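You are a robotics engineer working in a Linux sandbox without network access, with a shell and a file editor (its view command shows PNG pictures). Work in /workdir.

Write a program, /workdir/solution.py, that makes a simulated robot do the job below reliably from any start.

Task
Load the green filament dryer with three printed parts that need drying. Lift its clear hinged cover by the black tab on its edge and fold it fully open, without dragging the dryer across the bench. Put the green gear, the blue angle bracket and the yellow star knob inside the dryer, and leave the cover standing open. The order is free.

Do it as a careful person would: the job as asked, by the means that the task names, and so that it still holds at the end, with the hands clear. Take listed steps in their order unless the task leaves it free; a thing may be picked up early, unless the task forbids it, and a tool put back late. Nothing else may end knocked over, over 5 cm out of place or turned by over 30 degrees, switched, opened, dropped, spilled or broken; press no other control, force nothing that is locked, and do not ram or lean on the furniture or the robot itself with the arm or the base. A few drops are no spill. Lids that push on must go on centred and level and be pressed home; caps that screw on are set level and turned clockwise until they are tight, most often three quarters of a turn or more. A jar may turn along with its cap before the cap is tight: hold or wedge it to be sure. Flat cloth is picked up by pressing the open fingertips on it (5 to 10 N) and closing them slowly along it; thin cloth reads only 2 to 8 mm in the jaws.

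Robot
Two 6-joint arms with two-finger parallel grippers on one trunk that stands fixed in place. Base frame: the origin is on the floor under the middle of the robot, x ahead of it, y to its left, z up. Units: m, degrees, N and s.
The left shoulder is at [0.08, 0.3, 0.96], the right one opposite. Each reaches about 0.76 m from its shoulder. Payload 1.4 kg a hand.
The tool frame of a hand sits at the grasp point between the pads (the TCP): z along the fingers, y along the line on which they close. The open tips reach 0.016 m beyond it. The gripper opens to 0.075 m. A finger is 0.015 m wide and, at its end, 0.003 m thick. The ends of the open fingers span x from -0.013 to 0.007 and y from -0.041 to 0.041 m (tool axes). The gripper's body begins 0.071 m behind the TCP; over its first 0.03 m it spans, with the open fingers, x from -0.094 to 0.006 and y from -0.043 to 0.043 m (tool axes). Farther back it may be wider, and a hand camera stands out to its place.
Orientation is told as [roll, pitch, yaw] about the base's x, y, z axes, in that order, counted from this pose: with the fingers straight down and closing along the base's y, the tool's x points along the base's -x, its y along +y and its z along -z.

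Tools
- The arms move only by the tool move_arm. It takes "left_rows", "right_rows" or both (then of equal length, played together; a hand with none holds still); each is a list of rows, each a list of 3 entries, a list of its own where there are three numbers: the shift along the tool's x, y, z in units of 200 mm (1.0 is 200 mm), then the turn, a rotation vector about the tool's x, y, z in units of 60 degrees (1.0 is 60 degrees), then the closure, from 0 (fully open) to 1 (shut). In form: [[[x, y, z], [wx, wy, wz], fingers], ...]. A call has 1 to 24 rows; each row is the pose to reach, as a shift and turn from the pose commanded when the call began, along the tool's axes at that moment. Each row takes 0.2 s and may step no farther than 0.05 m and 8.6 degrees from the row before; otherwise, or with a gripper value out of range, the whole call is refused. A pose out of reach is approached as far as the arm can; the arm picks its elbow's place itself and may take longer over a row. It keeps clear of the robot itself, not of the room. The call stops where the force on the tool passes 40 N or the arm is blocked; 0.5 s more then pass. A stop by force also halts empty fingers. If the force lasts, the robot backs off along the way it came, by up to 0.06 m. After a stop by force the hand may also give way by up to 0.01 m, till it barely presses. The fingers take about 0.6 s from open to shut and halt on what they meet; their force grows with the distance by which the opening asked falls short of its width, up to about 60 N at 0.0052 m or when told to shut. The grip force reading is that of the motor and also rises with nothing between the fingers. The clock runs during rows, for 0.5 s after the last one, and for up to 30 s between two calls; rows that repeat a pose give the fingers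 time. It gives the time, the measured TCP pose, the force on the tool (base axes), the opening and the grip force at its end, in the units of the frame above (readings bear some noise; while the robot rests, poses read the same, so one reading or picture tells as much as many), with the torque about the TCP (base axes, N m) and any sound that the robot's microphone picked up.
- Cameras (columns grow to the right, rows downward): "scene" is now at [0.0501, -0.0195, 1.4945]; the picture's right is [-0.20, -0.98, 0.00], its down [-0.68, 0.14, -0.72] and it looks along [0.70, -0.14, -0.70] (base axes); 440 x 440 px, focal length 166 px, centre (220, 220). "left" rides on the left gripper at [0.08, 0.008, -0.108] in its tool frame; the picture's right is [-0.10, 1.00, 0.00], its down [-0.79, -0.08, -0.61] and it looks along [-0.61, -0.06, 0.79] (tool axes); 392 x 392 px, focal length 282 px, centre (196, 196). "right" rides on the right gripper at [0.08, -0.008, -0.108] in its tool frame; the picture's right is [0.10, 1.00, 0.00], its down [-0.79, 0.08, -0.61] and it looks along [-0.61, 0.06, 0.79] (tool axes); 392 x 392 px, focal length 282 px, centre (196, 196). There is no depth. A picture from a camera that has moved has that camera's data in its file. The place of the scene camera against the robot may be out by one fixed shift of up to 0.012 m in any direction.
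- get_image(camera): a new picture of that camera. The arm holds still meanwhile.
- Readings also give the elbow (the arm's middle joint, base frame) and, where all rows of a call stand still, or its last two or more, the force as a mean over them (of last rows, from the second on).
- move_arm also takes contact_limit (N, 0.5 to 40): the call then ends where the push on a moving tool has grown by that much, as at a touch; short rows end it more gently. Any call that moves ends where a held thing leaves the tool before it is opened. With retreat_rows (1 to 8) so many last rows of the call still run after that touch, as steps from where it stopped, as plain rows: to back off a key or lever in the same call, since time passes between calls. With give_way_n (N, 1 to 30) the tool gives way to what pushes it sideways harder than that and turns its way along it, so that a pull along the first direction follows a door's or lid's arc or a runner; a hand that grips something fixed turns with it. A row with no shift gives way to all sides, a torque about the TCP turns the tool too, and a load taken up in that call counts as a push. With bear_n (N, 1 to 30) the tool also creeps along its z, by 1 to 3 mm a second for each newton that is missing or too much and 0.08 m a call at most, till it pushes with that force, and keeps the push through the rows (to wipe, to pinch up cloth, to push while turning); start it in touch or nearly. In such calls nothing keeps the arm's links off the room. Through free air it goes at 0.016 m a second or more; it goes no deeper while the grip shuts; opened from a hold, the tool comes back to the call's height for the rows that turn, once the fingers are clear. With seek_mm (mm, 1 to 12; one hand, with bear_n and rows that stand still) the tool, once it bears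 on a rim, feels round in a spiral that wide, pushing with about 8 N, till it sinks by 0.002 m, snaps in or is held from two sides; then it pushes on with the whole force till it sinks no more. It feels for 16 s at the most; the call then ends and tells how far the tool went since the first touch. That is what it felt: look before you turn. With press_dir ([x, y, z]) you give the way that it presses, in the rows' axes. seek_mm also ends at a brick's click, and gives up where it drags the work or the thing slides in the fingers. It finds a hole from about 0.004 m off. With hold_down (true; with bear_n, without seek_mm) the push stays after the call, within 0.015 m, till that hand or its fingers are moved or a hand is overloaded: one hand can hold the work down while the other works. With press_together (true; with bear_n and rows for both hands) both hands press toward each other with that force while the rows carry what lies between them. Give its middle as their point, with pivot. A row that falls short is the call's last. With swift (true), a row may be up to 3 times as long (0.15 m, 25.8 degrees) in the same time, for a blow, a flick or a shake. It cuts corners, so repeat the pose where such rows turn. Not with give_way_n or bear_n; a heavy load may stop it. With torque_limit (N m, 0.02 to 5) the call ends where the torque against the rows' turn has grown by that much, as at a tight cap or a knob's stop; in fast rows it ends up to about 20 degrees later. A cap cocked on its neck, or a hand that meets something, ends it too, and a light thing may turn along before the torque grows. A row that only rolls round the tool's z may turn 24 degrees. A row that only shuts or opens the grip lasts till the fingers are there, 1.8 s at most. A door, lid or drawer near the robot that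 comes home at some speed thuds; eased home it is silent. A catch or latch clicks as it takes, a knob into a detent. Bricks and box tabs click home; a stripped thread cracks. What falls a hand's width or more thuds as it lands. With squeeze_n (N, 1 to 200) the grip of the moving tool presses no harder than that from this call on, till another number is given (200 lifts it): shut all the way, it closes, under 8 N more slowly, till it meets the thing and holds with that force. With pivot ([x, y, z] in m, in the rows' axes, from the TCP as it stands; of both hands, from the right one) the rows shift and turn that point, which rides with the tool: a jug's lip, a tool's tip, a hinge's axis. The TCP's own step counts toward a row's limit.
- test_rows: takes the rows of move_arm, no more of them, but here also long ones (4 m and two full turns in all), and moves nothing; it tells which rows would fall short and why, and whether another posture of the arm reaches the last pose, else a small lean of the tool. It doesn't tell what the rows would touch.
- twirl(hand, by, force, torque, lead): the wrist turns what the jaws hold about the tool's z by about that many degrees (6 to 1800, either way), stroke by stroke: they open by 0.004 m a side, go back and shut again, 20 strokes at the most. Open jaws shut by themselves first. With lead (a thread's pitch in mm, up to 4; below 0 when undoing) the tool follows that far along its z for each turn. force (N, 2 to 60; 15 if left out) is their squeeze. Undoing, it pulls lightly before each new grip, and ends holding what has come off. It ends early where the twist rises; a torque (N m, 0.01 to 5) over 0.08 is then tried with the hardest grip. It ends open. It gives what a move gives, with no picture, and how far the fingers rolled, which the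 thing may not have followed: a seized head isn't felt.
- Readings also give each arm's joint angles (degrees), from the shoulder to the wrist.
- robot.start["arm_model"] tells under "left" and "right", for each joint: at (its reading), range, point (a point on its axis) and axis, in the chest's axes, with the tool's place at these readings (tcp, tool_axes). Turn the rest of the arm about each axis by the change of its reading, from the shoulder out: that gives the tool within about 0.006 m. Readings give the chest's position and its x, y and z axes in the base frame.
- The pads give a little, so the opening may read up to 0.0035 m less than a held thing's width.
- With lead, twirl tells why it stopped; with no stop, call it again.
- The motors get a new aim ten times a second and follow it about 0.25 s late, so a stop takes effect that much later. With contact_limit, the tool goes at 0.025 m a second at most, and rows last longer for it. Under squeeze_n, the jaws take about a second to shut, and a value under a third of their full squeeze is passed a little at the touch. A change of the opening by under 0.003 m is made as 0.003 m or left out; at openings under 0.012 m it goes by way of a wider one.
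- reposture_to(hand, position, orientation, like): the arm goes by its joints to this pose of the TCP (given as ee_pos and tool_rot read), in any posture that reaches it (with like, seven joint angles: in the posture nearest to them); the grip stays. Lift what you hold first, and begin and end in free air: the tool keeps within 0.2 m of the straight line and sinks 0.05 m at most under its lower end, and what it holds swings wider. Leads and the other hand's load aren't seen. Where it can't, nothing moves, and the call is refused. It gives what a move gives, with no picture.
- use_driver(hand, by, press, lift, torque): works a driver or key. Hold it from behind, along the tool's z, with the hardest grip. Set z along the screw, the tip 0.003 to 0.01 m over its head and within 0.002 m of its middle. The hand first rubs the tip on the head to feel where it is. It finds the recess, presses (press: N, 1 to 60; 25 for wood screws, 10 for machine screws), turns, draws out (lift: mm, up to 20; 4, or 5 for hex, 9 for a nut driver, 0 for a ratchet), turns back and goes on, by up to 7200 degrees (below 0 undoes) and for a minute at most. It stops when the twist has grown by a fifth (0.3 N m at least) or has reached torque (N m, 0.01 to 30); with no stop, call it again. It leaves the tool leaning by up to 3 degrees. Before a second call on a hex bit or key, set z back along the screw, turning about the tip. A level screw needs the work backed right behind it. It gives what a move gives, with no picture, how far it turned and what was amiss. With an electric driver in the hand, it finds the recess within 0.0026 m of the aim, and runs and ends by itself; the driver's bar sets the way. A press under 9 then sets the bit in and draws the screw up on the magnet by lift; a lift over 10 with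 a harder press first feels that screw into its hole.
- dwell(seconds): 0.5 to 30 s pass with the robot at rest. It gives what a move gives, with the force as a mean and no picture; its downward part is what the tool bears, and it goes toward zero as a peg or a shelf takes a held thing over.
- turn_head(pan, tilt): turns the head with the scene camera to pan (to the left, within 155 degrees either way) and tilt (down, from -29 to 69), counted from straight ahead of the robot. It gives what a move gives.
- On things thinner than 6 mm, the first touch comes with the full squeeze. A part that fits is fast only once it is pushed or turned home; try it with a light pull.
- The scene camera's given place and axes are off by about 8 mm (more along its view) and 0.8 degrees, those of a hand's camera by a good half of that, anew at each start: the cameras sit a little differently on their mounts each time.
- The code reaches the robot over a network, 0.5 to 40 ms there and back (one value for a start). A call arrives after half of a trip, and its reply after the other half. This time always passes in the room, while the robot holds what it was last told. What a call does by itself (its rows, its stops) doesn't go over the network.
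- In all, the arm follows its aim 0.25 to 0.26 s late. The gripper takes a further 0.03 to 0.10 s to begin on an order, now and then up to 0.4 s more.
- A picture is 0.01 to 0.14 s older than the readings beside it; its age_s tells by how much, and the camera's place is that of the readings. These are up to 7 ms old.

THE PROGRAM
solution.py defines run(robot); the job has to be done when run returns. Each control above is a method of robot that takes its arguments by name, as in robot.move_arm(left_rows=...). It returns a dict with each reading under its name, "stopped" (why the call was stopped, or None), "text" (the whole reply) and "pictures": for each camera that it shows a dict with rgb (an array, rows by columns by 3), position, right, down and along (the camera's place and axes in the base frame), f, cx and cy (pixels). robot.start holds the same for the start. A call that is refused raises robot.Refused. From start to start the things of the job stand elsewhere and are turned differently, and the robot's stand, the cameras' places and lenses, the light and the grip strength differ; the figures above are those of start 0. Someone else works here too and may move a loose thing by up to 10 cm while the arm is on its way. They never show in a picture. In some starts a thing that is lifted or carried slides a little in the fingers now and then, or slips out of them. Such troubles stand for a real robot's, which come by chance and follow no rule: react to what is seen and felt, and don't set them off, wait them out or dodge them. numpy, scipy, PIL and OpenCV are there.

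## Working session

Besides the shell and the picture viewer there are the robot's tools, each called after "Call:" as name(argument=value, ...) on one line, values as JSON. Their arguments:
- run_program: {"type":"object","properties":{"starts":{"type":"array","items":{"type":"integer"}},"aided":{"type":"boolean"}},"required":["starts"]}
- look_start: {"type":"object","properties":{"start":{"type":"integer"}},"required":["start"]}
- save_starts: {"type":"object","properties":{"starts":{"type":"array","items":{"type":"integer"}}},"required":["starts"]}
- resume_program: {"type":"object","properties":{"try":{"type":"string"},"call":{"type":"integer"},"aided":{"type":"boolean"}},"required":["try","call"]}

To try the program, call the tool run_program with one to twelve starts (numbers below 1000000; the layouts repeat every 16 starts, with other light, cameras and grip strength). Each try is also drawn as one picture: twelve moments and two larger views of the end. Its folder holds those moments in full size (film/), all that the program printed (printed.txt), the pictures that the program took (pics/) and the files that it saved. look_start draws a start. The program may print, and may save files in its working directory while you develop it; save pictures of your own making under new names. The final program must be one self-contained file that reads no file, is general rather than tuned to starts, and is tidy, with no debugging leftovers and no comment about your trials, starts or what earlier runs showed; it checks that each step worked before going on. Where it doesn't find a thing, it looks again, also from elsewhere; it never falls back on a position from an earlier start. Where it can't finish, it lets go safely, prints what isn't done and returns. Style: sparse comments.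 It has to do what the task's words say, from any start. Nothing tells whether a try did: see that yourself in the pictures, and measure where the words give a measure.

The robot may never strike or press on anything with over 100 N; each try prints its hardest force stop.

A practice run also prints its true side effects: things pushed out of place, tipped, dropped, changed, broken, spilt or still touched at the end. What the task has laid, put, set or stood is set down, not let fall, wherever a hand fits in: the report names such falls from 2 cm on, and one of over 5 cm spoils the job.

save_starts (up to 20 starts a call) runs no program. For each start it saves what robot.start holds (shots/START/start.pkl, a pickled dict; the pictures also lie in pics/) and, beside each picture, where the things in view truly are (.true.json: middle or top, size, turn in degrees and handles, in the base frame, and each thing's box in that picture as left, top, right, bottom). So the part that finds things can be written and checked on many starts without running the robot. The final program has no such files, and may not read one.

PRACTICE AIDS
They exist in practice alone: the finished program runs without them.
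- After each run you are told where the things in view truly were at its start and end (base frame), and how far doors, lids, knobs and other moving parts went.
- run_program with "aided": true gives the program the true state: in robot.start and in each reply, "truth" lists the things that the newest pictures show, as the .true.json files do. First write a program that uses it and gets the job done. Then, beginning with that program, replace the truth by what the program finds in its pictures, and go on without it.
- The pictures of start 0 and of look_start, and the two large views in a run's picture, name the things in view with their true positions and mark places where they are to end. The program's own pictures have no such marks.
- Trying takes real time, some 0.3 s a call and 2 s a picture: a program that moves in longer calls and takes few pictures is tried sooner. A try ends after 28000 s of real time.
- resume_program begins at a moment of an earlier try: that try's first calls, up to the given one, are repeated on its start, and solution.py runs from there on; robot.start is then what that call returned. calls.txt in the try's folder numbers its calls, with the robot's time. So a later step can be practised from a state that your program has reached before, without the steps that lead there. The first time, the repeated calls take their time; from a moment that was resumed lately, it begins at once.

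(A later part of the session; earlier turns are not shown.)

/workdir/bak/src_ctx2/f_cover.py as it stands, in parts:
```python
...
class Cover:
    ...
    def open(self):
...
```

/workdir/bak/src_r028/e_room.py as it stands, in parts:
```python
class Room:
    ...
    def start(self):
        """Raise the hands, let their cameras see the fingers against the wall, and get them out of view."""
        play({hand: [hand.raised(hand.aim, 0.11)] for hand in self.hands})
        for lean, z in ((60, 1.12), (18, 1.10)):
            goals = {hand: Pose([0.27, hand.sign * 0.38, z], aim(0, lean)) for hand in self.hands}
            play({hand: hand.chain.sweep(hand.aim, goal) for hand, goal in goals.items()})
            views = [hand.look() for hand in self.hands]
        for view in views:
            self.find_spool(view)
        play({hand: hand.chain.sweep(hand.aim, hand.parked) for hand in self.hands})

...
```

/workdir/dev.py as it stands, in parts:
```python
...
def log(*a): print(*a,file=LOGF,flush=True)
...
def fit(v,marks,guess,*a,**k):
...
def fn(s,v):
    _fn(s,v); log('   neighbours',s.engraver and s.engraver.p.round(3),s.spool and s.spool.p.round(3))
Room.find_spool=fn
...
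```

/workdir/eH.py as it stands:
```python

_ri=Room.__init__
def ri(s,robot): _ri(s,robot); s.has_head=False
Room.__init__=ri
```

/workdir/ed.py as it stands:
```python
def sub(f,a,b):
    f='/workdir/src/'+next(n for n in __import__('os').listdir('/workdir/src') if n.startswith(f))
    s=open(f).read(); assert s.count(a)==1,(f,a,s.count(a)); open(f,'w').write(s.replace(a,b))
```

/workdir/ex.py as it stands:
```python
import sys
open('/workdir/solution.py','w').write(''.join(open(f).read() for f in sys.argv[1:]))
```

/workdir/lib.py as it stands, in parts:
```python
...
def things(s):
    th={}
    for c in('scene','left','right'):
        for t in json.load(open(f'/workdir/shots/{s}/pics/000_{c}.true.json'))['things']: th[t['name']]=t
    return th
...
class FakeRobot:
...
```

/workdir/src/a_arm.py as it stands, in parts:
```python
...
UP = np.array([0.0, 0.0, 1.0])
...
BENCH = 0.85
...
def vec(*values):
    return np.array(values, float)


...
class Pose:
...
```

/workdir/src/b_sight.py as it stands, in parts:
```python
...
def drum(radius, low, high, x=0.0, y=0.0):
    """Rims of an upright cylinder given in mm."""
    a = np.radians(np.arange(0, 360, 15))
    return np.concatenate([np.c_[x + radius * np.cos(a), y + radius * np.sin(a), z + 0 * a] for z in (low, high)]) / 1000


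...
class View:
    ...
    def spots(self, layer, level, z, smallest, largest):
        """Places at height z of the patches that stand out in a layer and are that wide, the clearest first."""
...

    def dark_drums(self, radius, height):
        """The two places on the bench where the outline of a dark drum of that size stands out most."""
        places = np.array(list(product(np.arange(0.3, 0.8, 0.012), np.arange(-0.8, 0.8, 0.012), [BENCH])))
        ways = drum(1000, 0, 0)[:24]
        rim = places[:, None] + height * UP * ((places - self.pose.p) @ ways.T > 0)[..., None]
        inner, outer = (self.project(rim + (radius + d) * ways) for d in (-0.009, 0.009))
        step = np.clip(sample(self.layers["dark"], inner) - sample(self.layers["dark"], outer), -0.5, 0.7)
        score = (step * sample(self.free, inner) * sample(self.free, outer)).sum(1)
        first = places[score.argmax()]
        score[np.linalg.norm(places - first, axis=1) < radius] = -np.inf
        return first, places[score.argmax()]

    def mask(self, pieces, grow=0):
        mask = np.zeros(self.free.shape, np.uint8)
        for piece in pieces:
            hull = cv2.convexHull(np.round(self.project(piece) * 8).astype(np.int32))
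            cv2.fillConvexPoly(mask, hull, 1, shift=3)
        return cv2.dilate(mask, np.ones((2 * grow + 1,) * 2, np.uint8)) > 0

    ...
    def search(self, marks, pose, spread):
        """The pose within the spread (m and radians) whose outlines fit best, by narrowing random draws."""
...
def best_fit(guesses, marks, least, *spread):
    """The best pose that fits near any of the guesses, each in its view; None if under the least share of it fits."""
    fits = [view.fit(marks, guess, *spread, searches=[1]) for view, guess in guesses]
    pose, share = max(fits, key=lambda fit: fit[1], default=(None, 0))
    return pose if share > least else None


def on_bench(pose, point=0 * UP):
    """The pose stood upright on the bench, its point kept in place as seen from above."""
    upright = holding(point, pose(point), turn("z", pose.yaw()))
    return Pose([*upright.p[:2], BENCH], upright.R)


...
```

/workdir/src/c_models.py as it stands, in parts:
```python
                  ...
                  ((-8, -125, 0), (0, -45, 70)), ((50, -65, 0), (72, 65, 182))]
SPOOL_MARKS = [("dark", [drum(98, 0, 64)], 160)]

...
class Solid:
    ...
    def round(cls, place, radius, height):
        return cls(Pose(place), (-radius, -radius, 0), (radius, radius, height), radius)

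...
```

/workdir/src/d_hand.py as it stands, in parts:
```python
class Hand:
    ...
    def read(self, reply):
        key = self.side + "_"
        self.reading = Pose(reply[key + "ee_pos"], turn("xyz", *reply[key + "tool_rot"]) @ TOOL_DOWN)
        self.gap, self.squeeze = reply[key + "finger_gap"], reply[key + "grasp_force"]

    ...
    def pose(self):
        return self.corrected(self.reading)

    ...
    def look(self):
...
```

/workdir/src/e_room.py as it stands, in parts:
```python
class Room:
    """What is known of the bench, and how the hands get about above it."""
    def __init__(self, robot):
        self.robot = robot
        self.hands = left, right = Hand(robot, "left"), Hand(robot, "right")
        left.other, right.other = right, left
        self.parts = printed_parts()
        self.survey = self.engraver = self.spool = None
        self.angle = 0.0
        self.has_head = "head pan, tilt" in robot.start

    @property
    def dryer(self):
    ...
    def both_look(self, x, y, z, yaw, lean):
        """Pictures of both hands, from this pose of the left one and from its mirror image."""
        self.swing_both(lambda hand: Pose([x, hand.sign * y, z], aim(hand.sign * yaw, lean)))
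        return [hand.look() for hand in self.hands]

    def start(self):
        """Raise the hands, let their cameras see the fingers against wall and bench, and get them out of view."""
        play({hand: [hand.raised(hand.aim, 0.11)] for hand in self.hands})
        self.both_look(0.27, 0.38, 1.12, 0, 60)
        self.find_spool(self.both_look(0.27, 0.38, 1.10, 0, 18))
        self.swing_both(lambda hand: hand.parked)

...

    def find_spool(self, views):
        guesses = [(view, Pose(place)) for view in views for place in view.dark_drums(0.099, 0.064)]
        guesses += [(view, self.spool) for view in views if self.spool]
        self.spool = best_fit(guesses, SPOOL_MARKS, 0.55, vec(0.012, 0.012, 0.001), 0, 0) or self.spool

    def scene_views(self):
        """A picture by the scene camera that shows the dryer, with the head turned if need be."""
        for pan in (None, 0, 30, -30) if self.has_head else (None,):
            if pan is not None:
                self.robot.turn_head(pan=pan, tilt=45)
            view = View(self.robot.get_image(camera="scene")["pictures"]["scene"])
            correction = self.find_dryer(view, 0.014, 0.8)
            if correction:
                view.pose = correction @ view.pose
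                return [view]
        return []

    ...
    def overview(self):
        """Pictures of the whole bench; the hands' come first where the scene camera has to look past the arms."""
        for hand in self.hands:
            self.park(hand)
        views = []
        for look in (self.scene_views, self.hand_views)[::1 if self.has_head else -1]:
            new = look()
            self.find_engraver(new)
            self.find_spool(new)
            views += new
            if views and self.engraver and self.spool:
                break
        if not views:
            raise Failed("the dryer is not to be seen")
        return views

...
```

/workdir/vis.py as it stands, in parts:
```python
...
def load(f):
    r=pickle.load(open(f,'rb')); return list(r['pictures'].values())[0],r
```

View /workdir/pics/m.png

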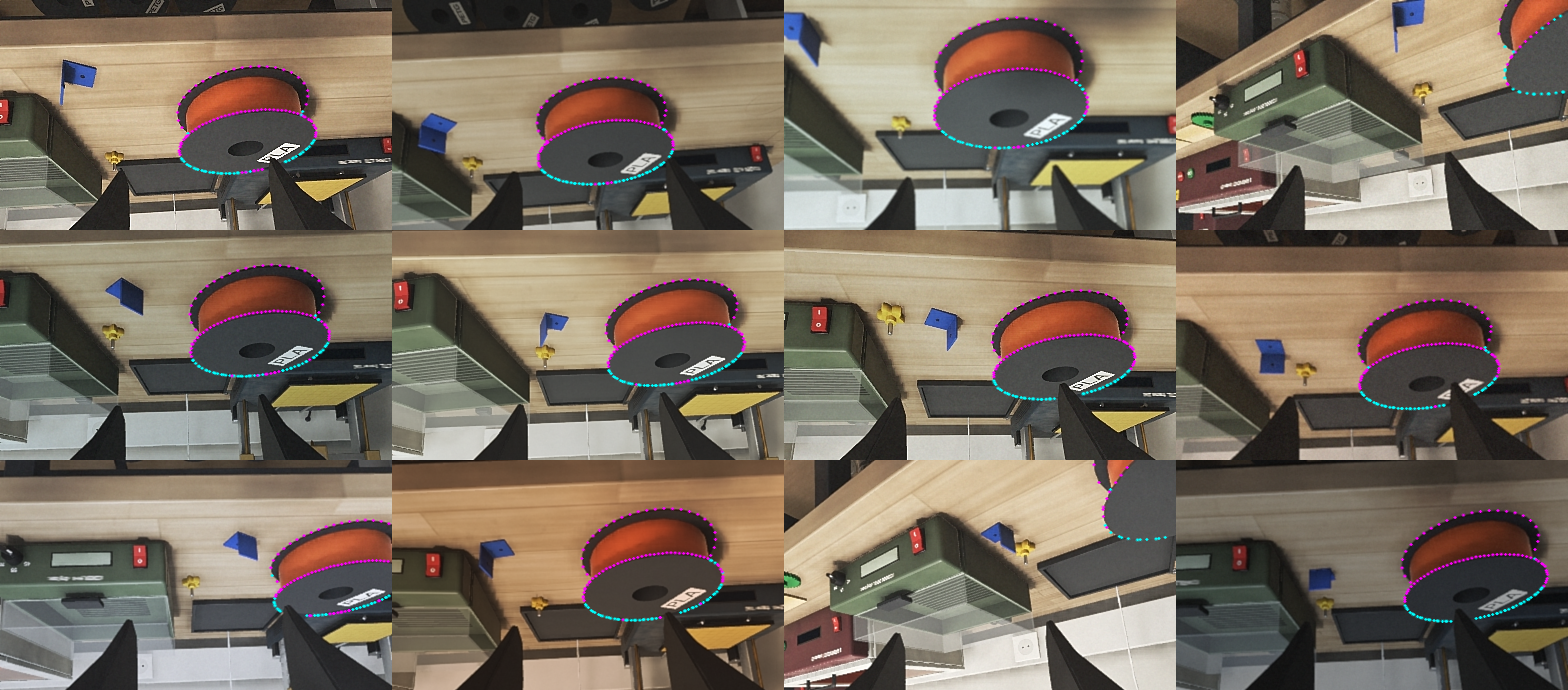

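```bash
cd /workdir && cat > t24.py <<'E'
from t21 import *
data=pickle.load(open('/tmp/t22.pkl','rb'))
TOP=[drum(99,61,64)]; LOW=[drum(99,0,3),drum(85,3,61),drum(99,61,64)]
marks=[("dark",TOP,80),("dark",LOW,120)]
for d in sorted(glob.glob('runs/035_start*')+glob.glob('runs/028_start*')):
    n=int(re.search(r'start(\d+)',d).group(1)); room=Room(FakeRobot(n)); h=room.hands[0]
    room.robot.pic=pickle.load(open(d+'/p003_left.pkl','rb'))['pictures']['left']; h.calibrated=True
    data.append((f'first{n}',[h.look()],None,np.r_[things(n%16)['filament spool']['centre'][:2],BENCH]))
for name,views,E,S in data:
    out=[]
    for level,z in ((0.8,0.025),(1.0,0.025)):
        G=[]
        for v in views:
            for spot in v.spots("red",level,BENCH+z,0.025,0.14)[:3]:
                away=(spot-v.pose.p)*vec(1,1,0); G.append((v,Pose(spot+0.07*away/np.linalg.norm(away)-z*UP)))
        fits=[(*v.fit(marks,x,vec(.018,.018,0.008),1,0,[1]),np.linalg.norm(x.p-S)) for v,x in G]
        good=[f for f in fits if np.linalg.norm(f[0].p-S)<0.05]; bad=[f[1] for f in fits if not np.linalg.norm(f[0].p-S)<0.05]
        p,s,g=max(good,key=lambda f:f[1],default=(Pose(S),0,0)); e=(p.p-S)*1000
        out.append('%d %.2f/%.2f %3.0f %3.0f g%2.0f'%(len(G),s,max(bad,default=0),e[0],e[1],g*1000))
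    print('%-9s'%name,' | '.join(out),flush=True)
E
time python3 t24.py
```

```text
hand200   7 0.65/0.33  -5   5 g 7 | 1 0.63/0.00  -5   5 g17
scene200  3 0.72/0.11  -1  -2 g 7 | 0 0.00/0.00   0   0 g 0
hand211   6 0.60/0.25  -4   8 g 8 | 1 0.00/0.26   0   0 g 0
scene211  0 0.00/0.00   0   0 g 0 | 0 0.00/0.00   0   0 g 0
hand212   5 0.61/0.30  -4   4 g17 | 2 0.00/0.22   0   0 g 0
scene212  3 0.77/0.18   0  -1 g11 | 0 0.00/0.00   0   0 g 0
hand214   6 0.63/0.36 -10   5 g18 | 1 0.00/0.24   0   0 g 0
scene214  2 0.77/0.29  -5   1 g12 | 0 0.00/0.00   0   0 g 0
hand220   5 0.62/0.32  -7   6 g18 | 1 0.00/0.21   0   0 g 0
scene220  2 0.78/0.28   0  -3 g14 | 0 0.00/0.00   0   0 g 0
hand221   6 0.63/0.33  -6   5 g15 | 0 0.00/0.00   0   0 g 0
scene221  3 0.76/0.21  -3   0 g 8 | 0 0.00/0.00   0   0 g 0
hand233   6 0.63/0.30  -9   4 g16 | 0 0.00/0.00   0   0 g 0
scene233  1 0.00/0.16   0   0 g 0 | 0 0.00/0.00   0   0 g 0
hand242   7 0.62/0.38  -3   7 g 9 | 4 0.00/0.32   0   0 g 0
scene242  3 0.72/0.21   1  -2 g 9 | 0 0.00/0.00   0   0 g 0
hand270   6 0.70/0.26 -11   2 g21 | 0 0.00/0.00   0   0 g 0
scene270  2 0.63/0.28   0   8 g 2 | 0 0.00/0.00   0   0 g 0
hand279   6 0.60/0.28  19  -5 g11 | 1 0.29/0.00  -0 -16 g28
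scene279  3 0.00/0.17   0   0 g 0 | 0 0.00/0.00   0   0 g 0
hand288   6 0.60/0.34  -3   6 g 9 | 1 0.60/0.00  -4   6 g15
scene288  3 0.00/0.13   0   0 g 0 | 0 0.00/0.00   0   0 g 0
hand289   5 0.60/0.28  -6   7 g11 | 0 0.00/0.00   0   0 g 0
scene289  1 0.00/0.34   0   0 g 0 | 0 0.00/0.00   0   0 g 0
head16    2 0.77/0.25  -7  -1 g16 | 0 0.00/0.00   0   0 g 0
head17    1 0.77/0.00  -2  -5 g19 | 0 0.00/0.00   0   0 g 0
head18    2 0.74/0.34  -2  -0 g10 | 0 0.00/0.00   0   0 g 0
head19    2 0.78/0.26  -7   1 g16 | 0 0.00/0.00   0   0 g 0
head20    2 0.00/0.20   0   0 g 0 | 0 0.00/0.00   0   0 g 0
head21    1 0.76/0.00  -5  -0 g12 | 0 0.00/0.00   0   0 g 0
head22    2 0.77/0.28  -7   0 g13 | 0 0.00/0.00   0   0 g 0
head23    3 0.00/0.18   0   0 g 0 | 0 0.00/0.00   0   0 g 0
head24    2 0.77/0.26   1  -2 g 7 | 0 0.00/0.00   0   0 g 0
head25    2 0.76/0.35  -4  -2 g11 | 0 0.00/0.00   0   0 g 0
head26    0 0.00/0.00   0   0 g 0 | 0 0.00/0.00   0   0 g 0
head27    2 0.73/0.19   2  -1 g10 | 0 0.00/0.00   0   0 g 0
first16   1 0.76/0.00  -1  12 g 7 | 1 0.76/0.00  -1  12 g10
first17   1 0.75/0.00 -11  13 g13 | 0 0.00/0.00   0   0 g 0
first18   1 0.36/0.00  20  -5 g17 | 0 0.00/0.00   0   0 g 0
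first19   2 0.33/0.09  29  -2 g25 | 0 0.00/0.00   0   0 g 0
first20   1 0.19/0.00 -30  -1 g25 | 0 0.00/0.00   0   0 g 0
first21   1 0.20/0.00 -21 -16 g32 | 0 0.00/0.00   0   0 g 0
first22   1 0.62/0.00  -4   3 g18 | 0 0.00/0.00   0   0 g 0
first23   1 0.73/0.00  -6   9 g18 | 0 0.00/0.00   0   0 g 0
first24   1 0.23/0.00 -16  -8 g23 | 0 0.00/0.00   0   0 g 0
first25   1 0.76/0.00  11  -1 g15 | 1 0.76/0.00  11  -1 g14
first26   1 0.68/0.00  -0  -5 g26 | 0 0.00/0.00   0   0 g 0
first27   1 0.24/0.00 -42 -13 g60 | 0 0.00/0.00   0   0 g 0
first200  1 0.39/0.00  22   1 g19 | 0 0.00/0.00   0   0 g 0
first211  2 0.27/0.09  -3   9 g27 | 0 0.00/0.00   0   0 g 0
first212  1 0.17/0.00 -30   9 g14 | 0 0.00/0.00   0   0 g 0
first214  1 0.66/0.00   0   1 g12 | 0 0.00/0.00   0   0 g 0
first220  1 0.50/0.00 -11  -4 g36 | 0 0.00/0.00   0   0 g 0
first221  1 0.73/0.00  11  -6 g 9 | 0 0.00/0.00   0   0 g 0
first233  1 0.78/0.00   2  -9 g 8 | 0 0.00/0.00   0   0 g 0
first242  1 0.35/0.00  20   2 g16 | 1 0.33/0.00 -13  -3 g26
first270  1 0.63/0.00 -15  -3 g23 | 0 0.00/0.00   0   0 g 0
first279  1 0.76/0.00  -5  10 g16 | 1 0.76/0.00  -5  10 g21
first288  1 0.73/0.00   6   1 g 7 | 0 0.00/0.00   0   0 g 0
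first289  1 0.75/0.00  -2  18 g10 | 0 0.00/0.00   0   0 g 0
real	0m19.102s
user	0m18.472s
sys	0m0.668s
```

```bash
cd /workdir && sed -i 's/((0.8,0.025),(1.0,0.025))/((0.7,0.025),(0.6,0.025))/; s/^for name,views,E,S in data:/for name,views,E,S in data[:36]:/' t24.py && python3 t24.py | awk '{printf "%s%s", $0, (NR%2?"   ||  ":"\n")}'
```

```text
hand200   7 0.65/0.33  -5   5 g 9 | 5 0.65/0.34  -5   5 g 9   ||  scene200  2 0.72/0.26  -1  -2 g 6 | 3 0.72/0.27  -1  -2 g 5
hand211   8 0.61/0.39  -4   8 g 9 | 6 0.61/0.39  -4   8 g 9   ||  scene211  3 0.00/0.17   0   0 g 0 | 2 0.00/0.24   0   0 g 0
hand212   5 0.61/0.48  -4   4 g15 | 6 0.61/0.51  -4   4 g15   ||  scene212  3 0.77/0.15   0  -1 g11 | 3 0.77/0.31   0  -1 g11
hand214   8 0.63/0.36 -10   5 g18 | 11 0.63/0.48 -10   5 g18   ||  scene214  3 0.77/0.30  -5   1 g12 | 3 0.77/0.29  -5   1 g11
hand220   6 0.62/0.32  -6   6 g14 | 3 0.62/0.32  -6   6 g15   ||  scene220  3 0.78/0.25   0  -3 g13 | 3 0.78/0.25   0  -3 g12
hand221   8 0.63/0.36  -6   5 g16 | 5 0.63/0.39  -6   5 g16   ||  scene221  2 0.76/0.27  -3   0 g 7 | 3 0.76/0.26  -3   1 g 7
hand233   8 0.63/0.29  -9   4 g16 | 3 0.63/0.31  -9   4 g16   ||  scene233  2 0.00/0.29   0   0 g 0 | 2 0.00/0.31   0   0 g 0
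hand242   7 0.62/0.34  -3   7 g10 | 4 0.62/0.30  -3   7 g11   ||  scene242  2 0.72/0.27   1  -1 g 6 | 2 0.72/0.23   1  -1 g 4
hand270   7 0.71/0.28 -11   2 g21 | 7 0.70/0.36 -11   2 g20   ||  scene270  3 0.63/0.29  -0   8 g 1 | 3 0.63/0.28  -0   8 g 1
hand279   6 0.61/0.29  19  -5 g 8 | 8 0.55/0.33  17  -4 g 7   ||  scene279  0 0.00/0.00   0   0 g 0 | 1 0.00/0.22   0   0 g 0
hand288   6 0.60/0.34  -3   6 g10 | 6 0.60/0.32  -3   6 g11   ||  scene288  1 0.00/0.28   0   0 g 0 | 1 0.00/0.18   0   0 g 0
hand289   6 0.60/0.32  -6   7 g14 | 7 0.60/0.37  -6   7 g16   ||  scene289  1 0.60/0.00   6  -7 g22 | 2 0.60/0.38   6  -7 g15
head16    3 0.77/0.40  -7  -1 g15 | 3 0.77/0.24  -7  -1 g14   ||  head17    2 0.77/0.23  -2  -5 g18 | 3 0.78/0.10  -2  -5 g17
head18    3 0.74/0.27  -2  -0 g10 | 3 0.74/0.33  -2  -0 g 9   ||  head19    3 0.78/0.32  -7   1 g16 | 3 0.78/0.28  -7   1 g16
head20    3 0.00/0.18   0   0 g 0 | 2 0.00/0.29   0   0 g 0   ||  head21    2 0.76/0.37  -5  -0 g12 | 3 0.76/0.27  -5   0 g13
head22    3 0.77/0.29  -7   0 g13 | 3 0.77/0.26  -7   0 g12   ||  head23    1 0.31/0.00 -19  12 g20 | 2 0.32/0.25 -19  12 g16
head24    2 0.77/0.27   1  -2 g 7 | 3 0.77/0.30   1  -2 g 6   ||  head25    3 0.76/0.35  -4  -2 g11 | 3 0.76/0.35  -4  -2 g11
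head26    1 0.00/0.30   0   0 g 0 | 2 0.00/0.30   0   0 g 0   ||  head27    3 0.73/0.38   2  -1 g 9 | 3 0.73/0.34   2  -1 g 9
```

```bash
cd /workdir && for d in runs/028* runs/035*; do grep calibrate $d/dev.txt | grep -oE "share [0-9.]+" | cut -c7- | tr '\n' ' '; echo -n '| '; done; echo
python3 - <<'E'
from ed import sub
s=open('src/b_sight.py').read()
a=s.index('    def dark_drums('); b=s.index('    def mask(self')
open('src/b_sight.py','w').write(s[:a]+s[b:])
sub('c','''SPOOL_MARKS = [("dark", [drum(98, 0, 64)], 160)]''','''SPOOL = [drum(99, 61, 64), drum(85, 3, 61), drum(99, 0, 3)]
SPOOL_MARKS = [("dark", SPOOL[:1], 80), ("dark", SPOOL, 120)]''')
s=open('src/e_room.py').read()
a=s.index('    def find_spool(self'); b=s.index('    def scene_views(')
s=s[:a]+'''    def find_spool(self, views):
        """Its middle lies behind the band of filament that shows between the flanges."""
        guesses = []
        for view in views:
            for spot in view.spots("red", 0.7, BENCH + 0.025, 0.025, 0.14)[:3]:
                away = (spot - view.pose.p) * vec(1, 1, 0)
                guesses.append((view, Pose(spot + 0.07 * away / np.linalg.norm(away) - 0.025 * UP)))
        seen = best_fit(guesses, SPOOL_MARKS, 0.53, vec(0.018, 0.018, 0.008), 1, 0)
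        self.spool = on_bench(seen) if seen else self.spool

'''+s[b:]
open('src/e_room.py','w').write(s)
sub('e','''        self.find_spool(self.both_look(0.27, 0.38, 1.10, 0, 18))
''','')
sub('e','''against wall and bench, and get''','''against the wall, and get''')
sub('e','''        self.has_head = "head pan, tilt" in robot.start
''','''        self.has_head = "head pan, tilt" in robot.start
        self.overhead = self.has_head or robot.start["pictures"]["scene"]["along"][2] < -0.65
''')
sub('e','''[::1 if self.has_head else -1]''','''[::1 if self.overhead else -1]''')
s=open('dev.py').read()
s=s.replace('''log('   neighbours',s.engraver and s.engraver.p.round(3),s.spool and s.spool.p.round(3))''','''log('   neighbours',len(v),'dryer',s.survey and s.survey.state[12:].round(3),'eng',s.engraver and s.engraver(vec(0,.2,0)).round(3),'spool',s.spool and s.spool.p.round(3))''')
open('dev.py','w').write(s)
E
sed -i 's/s.has_head=False/s.overhead=False/' eH.py; python3 ex.py src/*.py dev.py eH.py
```

```text
0.79 0.81 | 0.82 0.87 | 0.87 0.86 | 0.85 0.88 | 0.84 0.84 | 0.82 0.88 | 0.77 0.90 | 0.81 0.83 | 0.85 0.86 | 0.88 0.89 | 0.82 0.87 | 0.88 0.89 | 0.86 0.80 | 0.85 0.94 | 0.79 0.90 | 0.80 0.87 | 0.86 0.85 | 0.82 0.91 | 0.80 0.82 | 0.86 0.81 | 0.79 0.80 | 0.77 0.87 | 0.82 0.83 | 0.82 0.87 | 
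```

Call:
run_program(starts=[238,4,233,26,279,289], aided=true)

```text
start 238: the program ran to its end; ended at 260 s after 147 calls; force stops 0; side effects: none; picture: runs/036_start238/film.png
truly, at the start (base frame, m): filament dryer lid middle [0.62, 0.15, 0.955], turned to -0.0 degrees (shut 0.0, open 98.0); plastic gear middle [0.413, -0.043, 0.858], turned -11.0 degrees; plastic bracket middle [0.462, 0.386, 0.868], turned 61.0 degrees; yellow knob middle [0.584, 0.317, 0.867], turned 55.0 degrees; filament dryer middle [0.603, 0.15, 0.885], turned -90.0 degrees; plywood blank middle [0.454, -0.272, 0.853], turned -87.0 degrees; plywood blank middle [0.454, -0.384, 0.853], turned -93.0 degrees; filament dryer switch middle [0.444, 0.24, 0.882], turned to -7.0 degrees (shut -7.0, open 7.0); plywood blank middle [0.454, -0.16, 0.853], turned -91.0 degrees; filament dryer heat dial middle [0.441, 0.066, 0.878], turned to 0.0 degrees (shut 0.0, open 120.0); filament spool middle [0.519, 0.555, 0.882], turned 157.0 degrees; laser engraver lid middle [0.757, -0.26, 0.987], turned to 0.0 degrees (shut 0.0, open 88.0)
truly, at the end (base frame, m): filament dryer lid middle [0.809, 0.15, 1.051], turned to 98.0 degrees (shut 0.0, open 98.0); plastic gear middle [0.571, 0.087, 0.888], turned -36.0 degrees; filament dryer well top [0.625, 0.15, 0.88], turned -90.0 degrees; plastic bracket middle [0.585, 0.209, 0.898], turned 107.0 degrees; yellow knob middle [0.564, 0.148, 0.897], turned 61.0 degrees; filament dryer middle [0.603, 0.15, 0.885], turned -90.0 degrees; plywood blank middle [0.454, -0.384, 0.853], turned -93.0 degrees; filament spool middle [0.519, 0.555, 0.882], turned 157.0 degrees; plywood blank middle [0.454, -0.272, 0.853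], turned -87.0 degrees; filament dryer switch middle [0.444, 0.24, 0.882], turned to -7.0 degrees (shut -7.0, open 7.0)
truly, parts that move: filament dryer lid turns from 0 (shut) to 98 (open) degrees: -0 at the start, -0 to 98 on the way, 98 at the end; filament dryer switch turns from -7 (shut) to 7 (open) degrees: -7 at the start, -7 to -7 on the way, -7 at the end; filament dryer heat dial turns from 0 (shut) to 120 (open) degrees: 0 at the start, 0 to 0 on the way, 0 at the end; laser engraver lid turns from 0 (shut) to 88 (open) degrees: 0 at the start, 0 to 0 on the way, 0 at the end; laser engraver stop key slides from 0 (shut) to 2 (open) mm: -0 at the start, -0 to -0 on the way, -0 at the end; laser engraver start key slides from 0 (shut) to 2 (open) mm: -0 at the start, -0 to -0 on the way, -0 at the end; laser engraver switch turns from -7 (shut) to 7 (open) degrees: -7 at the start, -7 to -7 on the way, -7 at the end; filament printer start key slides from 0 (shut) to 2 (open) mm: -0 at the start, -0 to -0 on the way, -0 at the end
calls 147 pics 43 clock 259.8

start 4: the program ran to its end; ended at 216 s after 129 calls; force stops 0; side effects: none; picture: runs/036_start4/film.png
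truly, at the start (base frame, m): filament dryer lid middle [0.52, -0.05, 0.955], turned to -0.0 degrees (shut 0.0, open 98.0); plastic gear middle [0.38, -0.25, 0.858], turned -172.0 degrees; filament dryer well top [0.525, -0.05, 0.88], turned -90.0 degrees; plastic bracket middle [0.332, 0.12, 0.868], turned -2.0 degrees; yellow knob middle [0.542, 0.178, 0.867], turned -144.0 degrees; filament dryer middle [0.503, -0.05, 0.885], turned -90.0 degrees; plywood blank middle [0.354, -0.36, 0.853], turned -91.0 degrees; laser engraver switch middle [0.428, -0.28, 0.905], turned to -7.0 degrees (shut -7.0, open 7.0); filament spool middle [0.419, 0.355, 0.882], turned 157.0 degrees; filament dryer heat dial middle [0.341, -0.134, 0.878], turned to 0.0 degrees (shut 0.0, open 120.0); plywood blank middle [0.354, -0.472, 0.853], turned -87.0 degrees; filament dryer switch middle [0.344, 0.04, 0.882], turned to -7.0 degrees (shut -7.0, open 7.0); plywood blank middle [0.354, -0.584, 0.853], turned -93.0 degrees; filament printer bed middle [0.629, 0.53, 0.928], slid to 0.0 (shut -0.085, open 0.015); filament dryer plug middle [0.77, -0.05, 0.871], turned -90.0 degrees; laser engraver lid middle [0.657, -0.46, 0.987], turned to 0.0 degrees (shut 0.0, open 88.0)
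truly, at the end (base frame, m): filament dryer lid middle [0.709, -0.05, 1.051], turned to 98.0 degrees (shut 0.0, open 98.0); plastic gear middle [0.473, -0.111, 0.888], turned 178.0 degrees; filament dryer well top [0.525, -0.05, 0.88], turned -90.0 degrees; plastic bracket middle [0.466, 0.012, 0.898], turned -59.0 degrees; yellow knob middle [0.465, -0.053, 0.897], turned 176.0 degrees; filament dryer middle [0.503, -0.05, 0.885], turned -90.0 degrees; plywood blank middle [0.354, -0.472, 0.853], turned -87.0 degrees; plywood blank middle [0.354, -0.584, 0.853], turned -93.0 degrees; laser engraver start key middle [0.431, -0.52, 0.905], slid to -0.0 (shut 0.0, open 0.002); laser engraver stop key middle [0.431, -0.57, 0.905], slid to -0.0 (shut 0.0, open 0.002); plywood blank middle [0.354, -0.36, 0.853], turned -91.0 degrees; filament spool middle [0.419, 0.355, 0.882], turned 157.0 degrees; filament printer switch middle [0.523, 0.665, 0.874], turned to -7.0 degrees (shut -7.0, open 7.0); filament dryer heat dial middle [0.341, -0.134, 0.878], turned to 0.0 degrees (shut 0.0, open 120.0)
truly, parts that move: filament dryer lid turns from 0 (shut) to 98 (open) degrees: -0 at the start, -0 to 98 on the way, 98 at the end; laser engraver switch turns from -7 (shut) to 7 (open) degrees: -7 at the start, -7 to -7 on the way, -7 at the end; filament dryer heat dial turns from 0 (shut) to 120 (open) degrees: 0 at the start, 0 to 0 on the way, 0 at the end; filament dryer switch turns from -7 (shut) to 7 (open) degrees: -7 at the start, -7 to -7 on the way, -7 at the end; filament printer bed slides from -85 (shut) to 15 (open) mm: 0 at the start, 0 to 0 on the way, 0 at the end; laser engraver lid turns from 0 (shut) to 88 (open) degrees: 0 at the start, 0 to 0 on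 the way, 0 at the end; filament printer print head slides from -90 (shut) to 90 (open) mm: 0 at the start, 0 to 0 on the way, 0 at the end; filament printer switch turns from -7 (shut) to 7 (open) degrees: -7 at the start, -7 to -7 on the way, -7 at the end
calls 129 pics 35 clock 216.1

start 233: the program ran to its end; ended at 216 s after 126 calls; force stops 0; side effects: none; picture: runs/036_start233/film.png
truly, at the start (base frame, m): filament dryer lid middle [0.57, 0.05, 0.955], turned to -0.0 degrees (shut 0.0, open 98.0); plastic gear middle [0.366, -0.137, 0.858], turned -89.0 degrees; plastic bracket middle [0.432, 0.279, 0.868], turned -22.0 degrees; yellow knob middle [0.417, 0.217, 0.867], turned 128.0 degrees; filament dryer middle [0.553, 0.05, 0.885], turned -90.0 degrees; plywood blank middle [0.404, -0.26, 0.853], turned -91.0 degrees; plywood blank middle [0.404, -0.372, 0.853], turned -87.0 degrees; filament dryer switch middle [0.394, 0.14, 0.882], turned to -7.0 degrees (shut -7.0, open 7.0); filament spool middle [0.469, 0.455, 0.882], turned 157.0 degrees; plywood blank middle [0.404, -0.484, 0.853], turned -93.0 degrees; laser engraver start key middle [0.481, -0.42, 0.905], slid to -0.0 (shut 0.0, open 0.002); laser engraver lid middle [0.707, -0.36, 0.987], turned to 0.0 degrees (shut 0.0, open 88.0)
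truly, at the end (base frame, m): filament dryer lid middle [0.759, 0.05, 1.051], turned to 98.0 degrees (shut 0.0, open 98.0); plastic gear middle [0.517, -0.016, 0.888], turned -61.0 degrees; filament dryer well top [0.575, 0.05, 0.88], turned -90.0 degrees; plastic bracket middle [0.516, 0.108, 0.898], turned -46.0 degrees; yellow knob middle [0.512, 0.045, 0.897], turned 149.0 degrees; filament dryer middle [0.553, 0.05, 0.885], turned -90.0 degrees; plywood blank middle [0.404, -0.484, 0.853], turned -93.0 degrees; plywood blank middle [0.404, -0.372, 0.853], turned -87.0 degrees; filament spool middle [0.469, 0.455, 0.882], turned 157.0 degrees; laser engraver stop key middle [0.481, -0.47, 0.905], slid to -0.0 (shut 0.0, open 0.002); filament dryer switch middle [0.394, 0.14, 0.882], turned to -7.0 degrees (shut -7.0, open 7.0)
truly, parts that move: filament dryer lid turns from 0 (shut) to 98 (open) degrees: -0 at the start, -0 to 98 on the way, 98 at the end; filament dryer switch turns from -7 (shut) to 7 (open) degrees: -7 at the start, -7 to -7 on the way, -7 at the end; laser engraver start key slides from 0 (shut) to 2 (open) mm: -0 at the start, -0 to -0 on the way, -0 at the end; laser engraver lid turns from 0 (shut) to 88 (open) degrees: 0 at the start, 0 to 0 on the way, 0 at the end; laser engraver switch turns from -7 (shut) to 7 (open) degrees: -7 at the start, -7 to -7 on the way, -7 at the end; filament dryer heat dial turns from 0 (shut) to 120 (open) degrees: 0 at the start, 0 to 0 on the way, 0 at the end; laser engraver stop key slides from 0 (shut) to 2 (open) mm: -0 at the start, -0 to -0 on the way, -0 at the end; filament printer bed slides from -85 (shut) to 15 (open) mm: 0 at the start, 0 to 0 on the way, 0 at the end
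calls 126 pics 34 clock 215.6

start 26: the program ran to its end; ended at 230 s after 132 calls; force stops 0; side effects: none; picture: runs/036_start26/film.png
truly, at the start (base frame, m): filament dryer lid middle [0.57, 0.0, 0.955], turned to -0.0 degrees (shut 0.0, open 98.0); plastic gear middle [0.42, -0.18, 0.858], turned -28.0 degrees; plastic bracket middle [0.354, 0.086, 0.868], turned -37.0 degrees; yellow knob middle [0.517, 0.213, 0.867], turned -119.0 degrees; filament dryer middle [0.553, 0.0, 0.885], turned -90.0 degrees; plywood blank middle [0.404, -0.31, 0.853], turned -91.0 degrees; plywood blank middle [0.404, -0.422, 0.853], turned -87.0 degrees; laser engraver switch middle [0.478, -0.23, 0.905], turned to -7.0 degrees (shut -7.0, open 7.0); filament spool middle [0.469, 0.405, 0.882], turned 157.0 degrees; filament dryer switch middle [0.394, 0.09, 0.882], turned to -7.0 degrees (shut -7.0, open 7.0); filament dryer heat dial middle [0.391, -0.084, 0.878], turned to 0.0 degrees (shut 0.0, open 120.0); laser engraver lid middle [0.707, -0.41, 0.987], turned to 0.0 degrees (shut 0.0, open 88.0)
truly, at the end (base frame, m): filament dryer lid middle [0.759, 0.0, 1.051], turned to 98.0 degrees (shut 0.0, open 98.0); plastic gear middle [0.519, -0.067, 0.888], turned -45.0 degrees; filament dryer well top [0.575, 0.0, 0.88], turned -90.0 degrees; plastic bracket middle [0.515, -0.004, 0.898], turned -32.0 degrees; yellow knob middle [0.513, 0.059, 0.897], turned -134.0 degrees; filament dryer middle [0.553, 0.0, 0.885], turned -90.0 degrees; plywood blank middle [0.404, -0.534, 0.853], turned -93.0 degrees; plywood blank middle [0.404, -0.422, 0.853], turned -87.0 degrees; laser engraver stop key middle [0.481, -0.52, 0.905], slid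 to -0.0 (shut 0.0, open 0.002); laser engraver start key middle [0.481, -0.47, 0.905], slid to -0.0 (shut 0.0, open 0.002); filament spool middle [0.469, 0.405, 0.882], turned 157.0 degrees; plywood blank middle [0.404, -0.31, 0.853], turned -91.0 degrees; laser engraver switch middle [0.478, -0.23, 0.905], turned to -7.0 degrees (shut -7.0, open 7.0)
truly, parts that move: filament dryer lid turns from 0 (shut) to 98 (open) degrees: -0 at the start, -0 to 98 on the way, 98 at the end; laser engraver switch turns from -7 (shut) to 7 (open) degrees: -7 at the start, -7 to -7 on the way, -7 at the end; filament dryer switch turns from -7 (shut) to 7 (open) degrees: -7 at the start, -7 to -7 on the way, -7 at the end; filament dryer heat dial turns from 0 (shut) to 120 (open) degrees: 0 at the start, 0 to 0 on the way, 0 at the end; laser engraver lid turns from 0 (shut) to 88 (open) degrees: 0 at the start, 0 to 0 on the way, 0 at the end; laser engraver start key slides from 0 (shut) to 2 (open) mm: -0 at the start, -0 to -0 on the way, -0 at the end; laser engraver stop key slides from 0 (shut) to 2 (open) mm: -0 at the start, -0 to -0 on the way, -0 at the end; filament printer print head slides from -90 (shut) to 90 (open) mm: 0 at the start, 0 to 0 on the way, 0 at the end
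F: the fingers missed it
calls 132 pics 38 clock 230.4

start 279: the program ran to its end; ended at 337 s after 191 calls; force stops 0; side effects: none; picture: runs/036_start279/film.png
truly, at the start (base frame, m): filament dryer lid middle [0.581, -0.004, 0.955], turned to -0.0 degrees (shut 0.0, open 98.0); plastic gear middle [0.45, -0.223, 0.858], turned 92.0 degrees; filament dryer well top [0.586, -0.005, 0.88], turned -97.0 degrees; plastic bracket middle [0.433, 0.187, 0.868], turned -171.0 degrees; yellow knob middle [0.607, 0.217, 0.867], turned 154.0 degrees; filament dryer middle [0.564, -0.002, 0.885], turned -97.0 degrees; plywood blank middle [0.404, -0.31, 0.853], turned -91.0 degrees; plywood blank middle [0.404, -0.422, 0.853], turned -87.0 degrees; laser engraver switch middle [0.478, -0.23, 0.905], turned to -7.0 degrees (shut -7.0, open 7.0); filament spool middle [0.469, 0.405, 0.882], turned 157.0 degrees; filament dryer switch middle [0.417, 0.106, 0.882], turned to -7.0 degrees (shut -7.0, open 7.0); filament dryer heat dial middle [0.393, -0.066, 0.878], turned to 0.0 degrees (shut 0.0, open 120.0); plywood blank middle [0.404, -0.534, 0.853], turned -93.0 degrees; filament printer stop key middle [0.576, 0.452, 0.88], slid to -0.0 (shut 0.0, open 0.002); laser engraver lid middle [0.707, -0.41, 0.987], turned to 0.0 degrees (shut 0.0, open 88.0)
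truly, at the end (base frame, m): filament dryer lid middle [0.768, -0.027, 1.051], turned to 98.0 degrees (shut 0.0, open 98.0); plastic gear middle [0.531, 0.008, 0.888], turned 101.0 degrees; filament dryer well top [0.586, -0.005, 0.88], turned -97.0 degrees; plastic bracket middle [0.598, 0.057, 0.898], turned 125.0 degrees; yellow knob middle [0.538, 0.068, 0.897], turned 161.0 degrees; filament dryer middle [0.564, -0.002, 0.885], turned -97.0 degrees; plywood blank middle [0.404, -0.534, 0.853], turned -93.0 degrees; plywood blank middle [0.404, -0.422, 0.853], turned -87.0 degrees; laser engraver stop key middle [0.481, -0.52, 0.905], slid to -0.0 (shut 0.0, open 0.002); laser engraver start key middle [0.481, -0.47, 0.905], slid to -0.0 (shut 0.0, open 0.002); filament spool middle [0.469, 0.405, 0.882], turned 157.0 degrees; plywood blank middle [0.404, -0.31, 0.853], turned -91.0 degrees; filament printer stop key middle [0.576, 0.452, 0.88], slid to -0.0 (shut 0.0, open 0.002); laser engraver switch middle [0.478, -0.23, 0.905], turned to -7.0 degrees (shut -7.0, open 7.0)
truly, parts that move: filament dryer lid turns from 0 (shut) to 98 (open) degrees: -0 at the start, -0 to 98 on the way, 98 at the end; laser engraver switch turns from -7 (shut) to 7 (open) degrees: -7 at the start, -7 to -7 on the way, -7 at the end; filament dryer switch turns from -7 (shut) to 7 (open) degrees: -7 at the start, -7 to -7 on the way, -7 at the end; filament dryer heat dial turns from 0 (shut) to 120 (open) degrees: 0 at the start, 0 to 0 on the way, 0 at the end; filament printer stop key slides from 0 (shut) to 2 (open) mm: -0 at the start, -0 to -0 on the way, -0 at the end; laser engraver lid turns from 0 (shut) to 88 (open) degrees: 0 at the start, 0 to 0 on the way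, 0 at the end; laser engraver start key slides from 0 (shut) to 2 (open) mm: -0 at the start, -0 to -0 on the way, -0 at the end; laser engraver stop key slides from 0 (shut) to 2 (open) mm: -0 at the start, -0 to -0 on the way, -0 at the end
F: it was moved
F: it was moved
F: it was moved
calls 191 pics 63 clock 336.6

start 289: the program ran to its end; ended at 218 s after 122 calls; force stops 0; side effects: none; picture: runs/036_start289/film.png
truly, at the start (base frame, m): filament dryer lid middle [0.57, 0.05, 0.955], turned to -0.0 degrees (shut 0.0, open 98.0); filament dryer well top [0.575, 0.05, 0.88], turned -90.0 degrees; plastic bracket middle [0.497, 0.227, 0.868], turned 94.0 degrees; yellow knob middle [0.596, 0.216, 0.867], turned 33.0 degrees; filament dryer middle [0.553, 0.05, 0.885], turned -90.0 degrees; plywood blank middle [0.404, -0.26, 0.853], turned -91.0 degrees; plywood blank middle [0.404, -0.372, 0.853], turned -87.0 degrees; filament dryer switch middle [0.394, 0.14, 0.882], turned to -7.0 degrees (shut -7.0, open 7.0); filament spool middle [0.469, 0.455, 0.882], turned 157.0 degrees; plywood blank middle [0.404, -0.484, 0.853], turned -93.0 degrees; laser engraver start key middle [0.481, -0.42, 0.905], slid to -0.0 (shut 0.0, open 0.002); filament printer start key middle [0.576, 0.545, 0.88], slid to -0.0 (shut 0.0, open 0.002); laser engraver lid middle [0.707, -0.36, 0.987], turned to 0.0 degrees (shut 0.0, open 88.0); filament printer bed middle [0.679, 0.63, 0.928], slid to 0.0 (shut -0.085, open 0.015)
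truly, at the end (base frame, m): filament dryer lid middle [0.759, 0.05, 1.051], turned to 98.0 degrees (shut 0.0, open 98.0); plastic gear middle [0.522, -0.011, 0.888], turned -143.0 degrees; filament dryer well top [0.575, 0.05, 0.88], turned -90.0 degrees; plastic bracket middle [0.521, 0.114, 0.898], turned 158.0 degrees; yellow knob middle [0.518, 0.052, 0.897], turned 25.0 degrees; filament dryer middle [0.553, 0.05, 0.885], turned -90.0 degrees; plywood blank middle [0.404, -0.484, 0.853], turned -93.0 degrees; filament spool middle [0.469, 0.455, 0.882], turned 157.0 degrees; plywood blank middle [0.404, -0.372, 0.853], turned -87.0 degrees; laser engraver stop key middle [0.481, -0.47, 0.905], slid to -0.0 (shut 0.0, open 0.002); filament printer start key middle [0.576, 0.545, 0.88], slid to -0.0 (shut 0.0, open 0.002); filament dryer switch middle [0.394, 0.14, 0.882], turned to -7.0 degrees (shut -7.0, open 7.0)
truly, parts that move: filament dryer lid turns from 0 (shut) to 98 (open) degrees: -0 at the start, -0 to 98 on the way, 98 at the end; filament dryer switch turns from -7 (shut) to 7 (open) degrees: -7 at the start, -7 to -7 on the way, -7 at the end; laser engraver start key slides from 0 (shut) to 2 (open) mm: -0 at the start, -0 to -0 on the way, -0 at the end; filament printer start key slides from 0 (shut) to 2 (open) mm: -0 at the start, -0 to -0 on the way, -0 at the end; laser engraver lid turns from 0 (shut) to 88 (open) degrees: 0 at the start, 0 to 0 on the way, 0 at the end; filament printer bed slides from -85 (shut) to 15 (open) mm: 0 at the start, 0 to 0 on the way, 0 at the end; laser engraver switch turns from -7 (shut) to 7 (open) degrees: -7 at the start, -7 to -7 on the way, -7 at the end; filament dryer heat dial turns from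 0 (shut) to 120 (open) degrees: 0 at the start, 0 to 0 on the way, 0 at the end
calls 122 pics 34 clock 218.1
```

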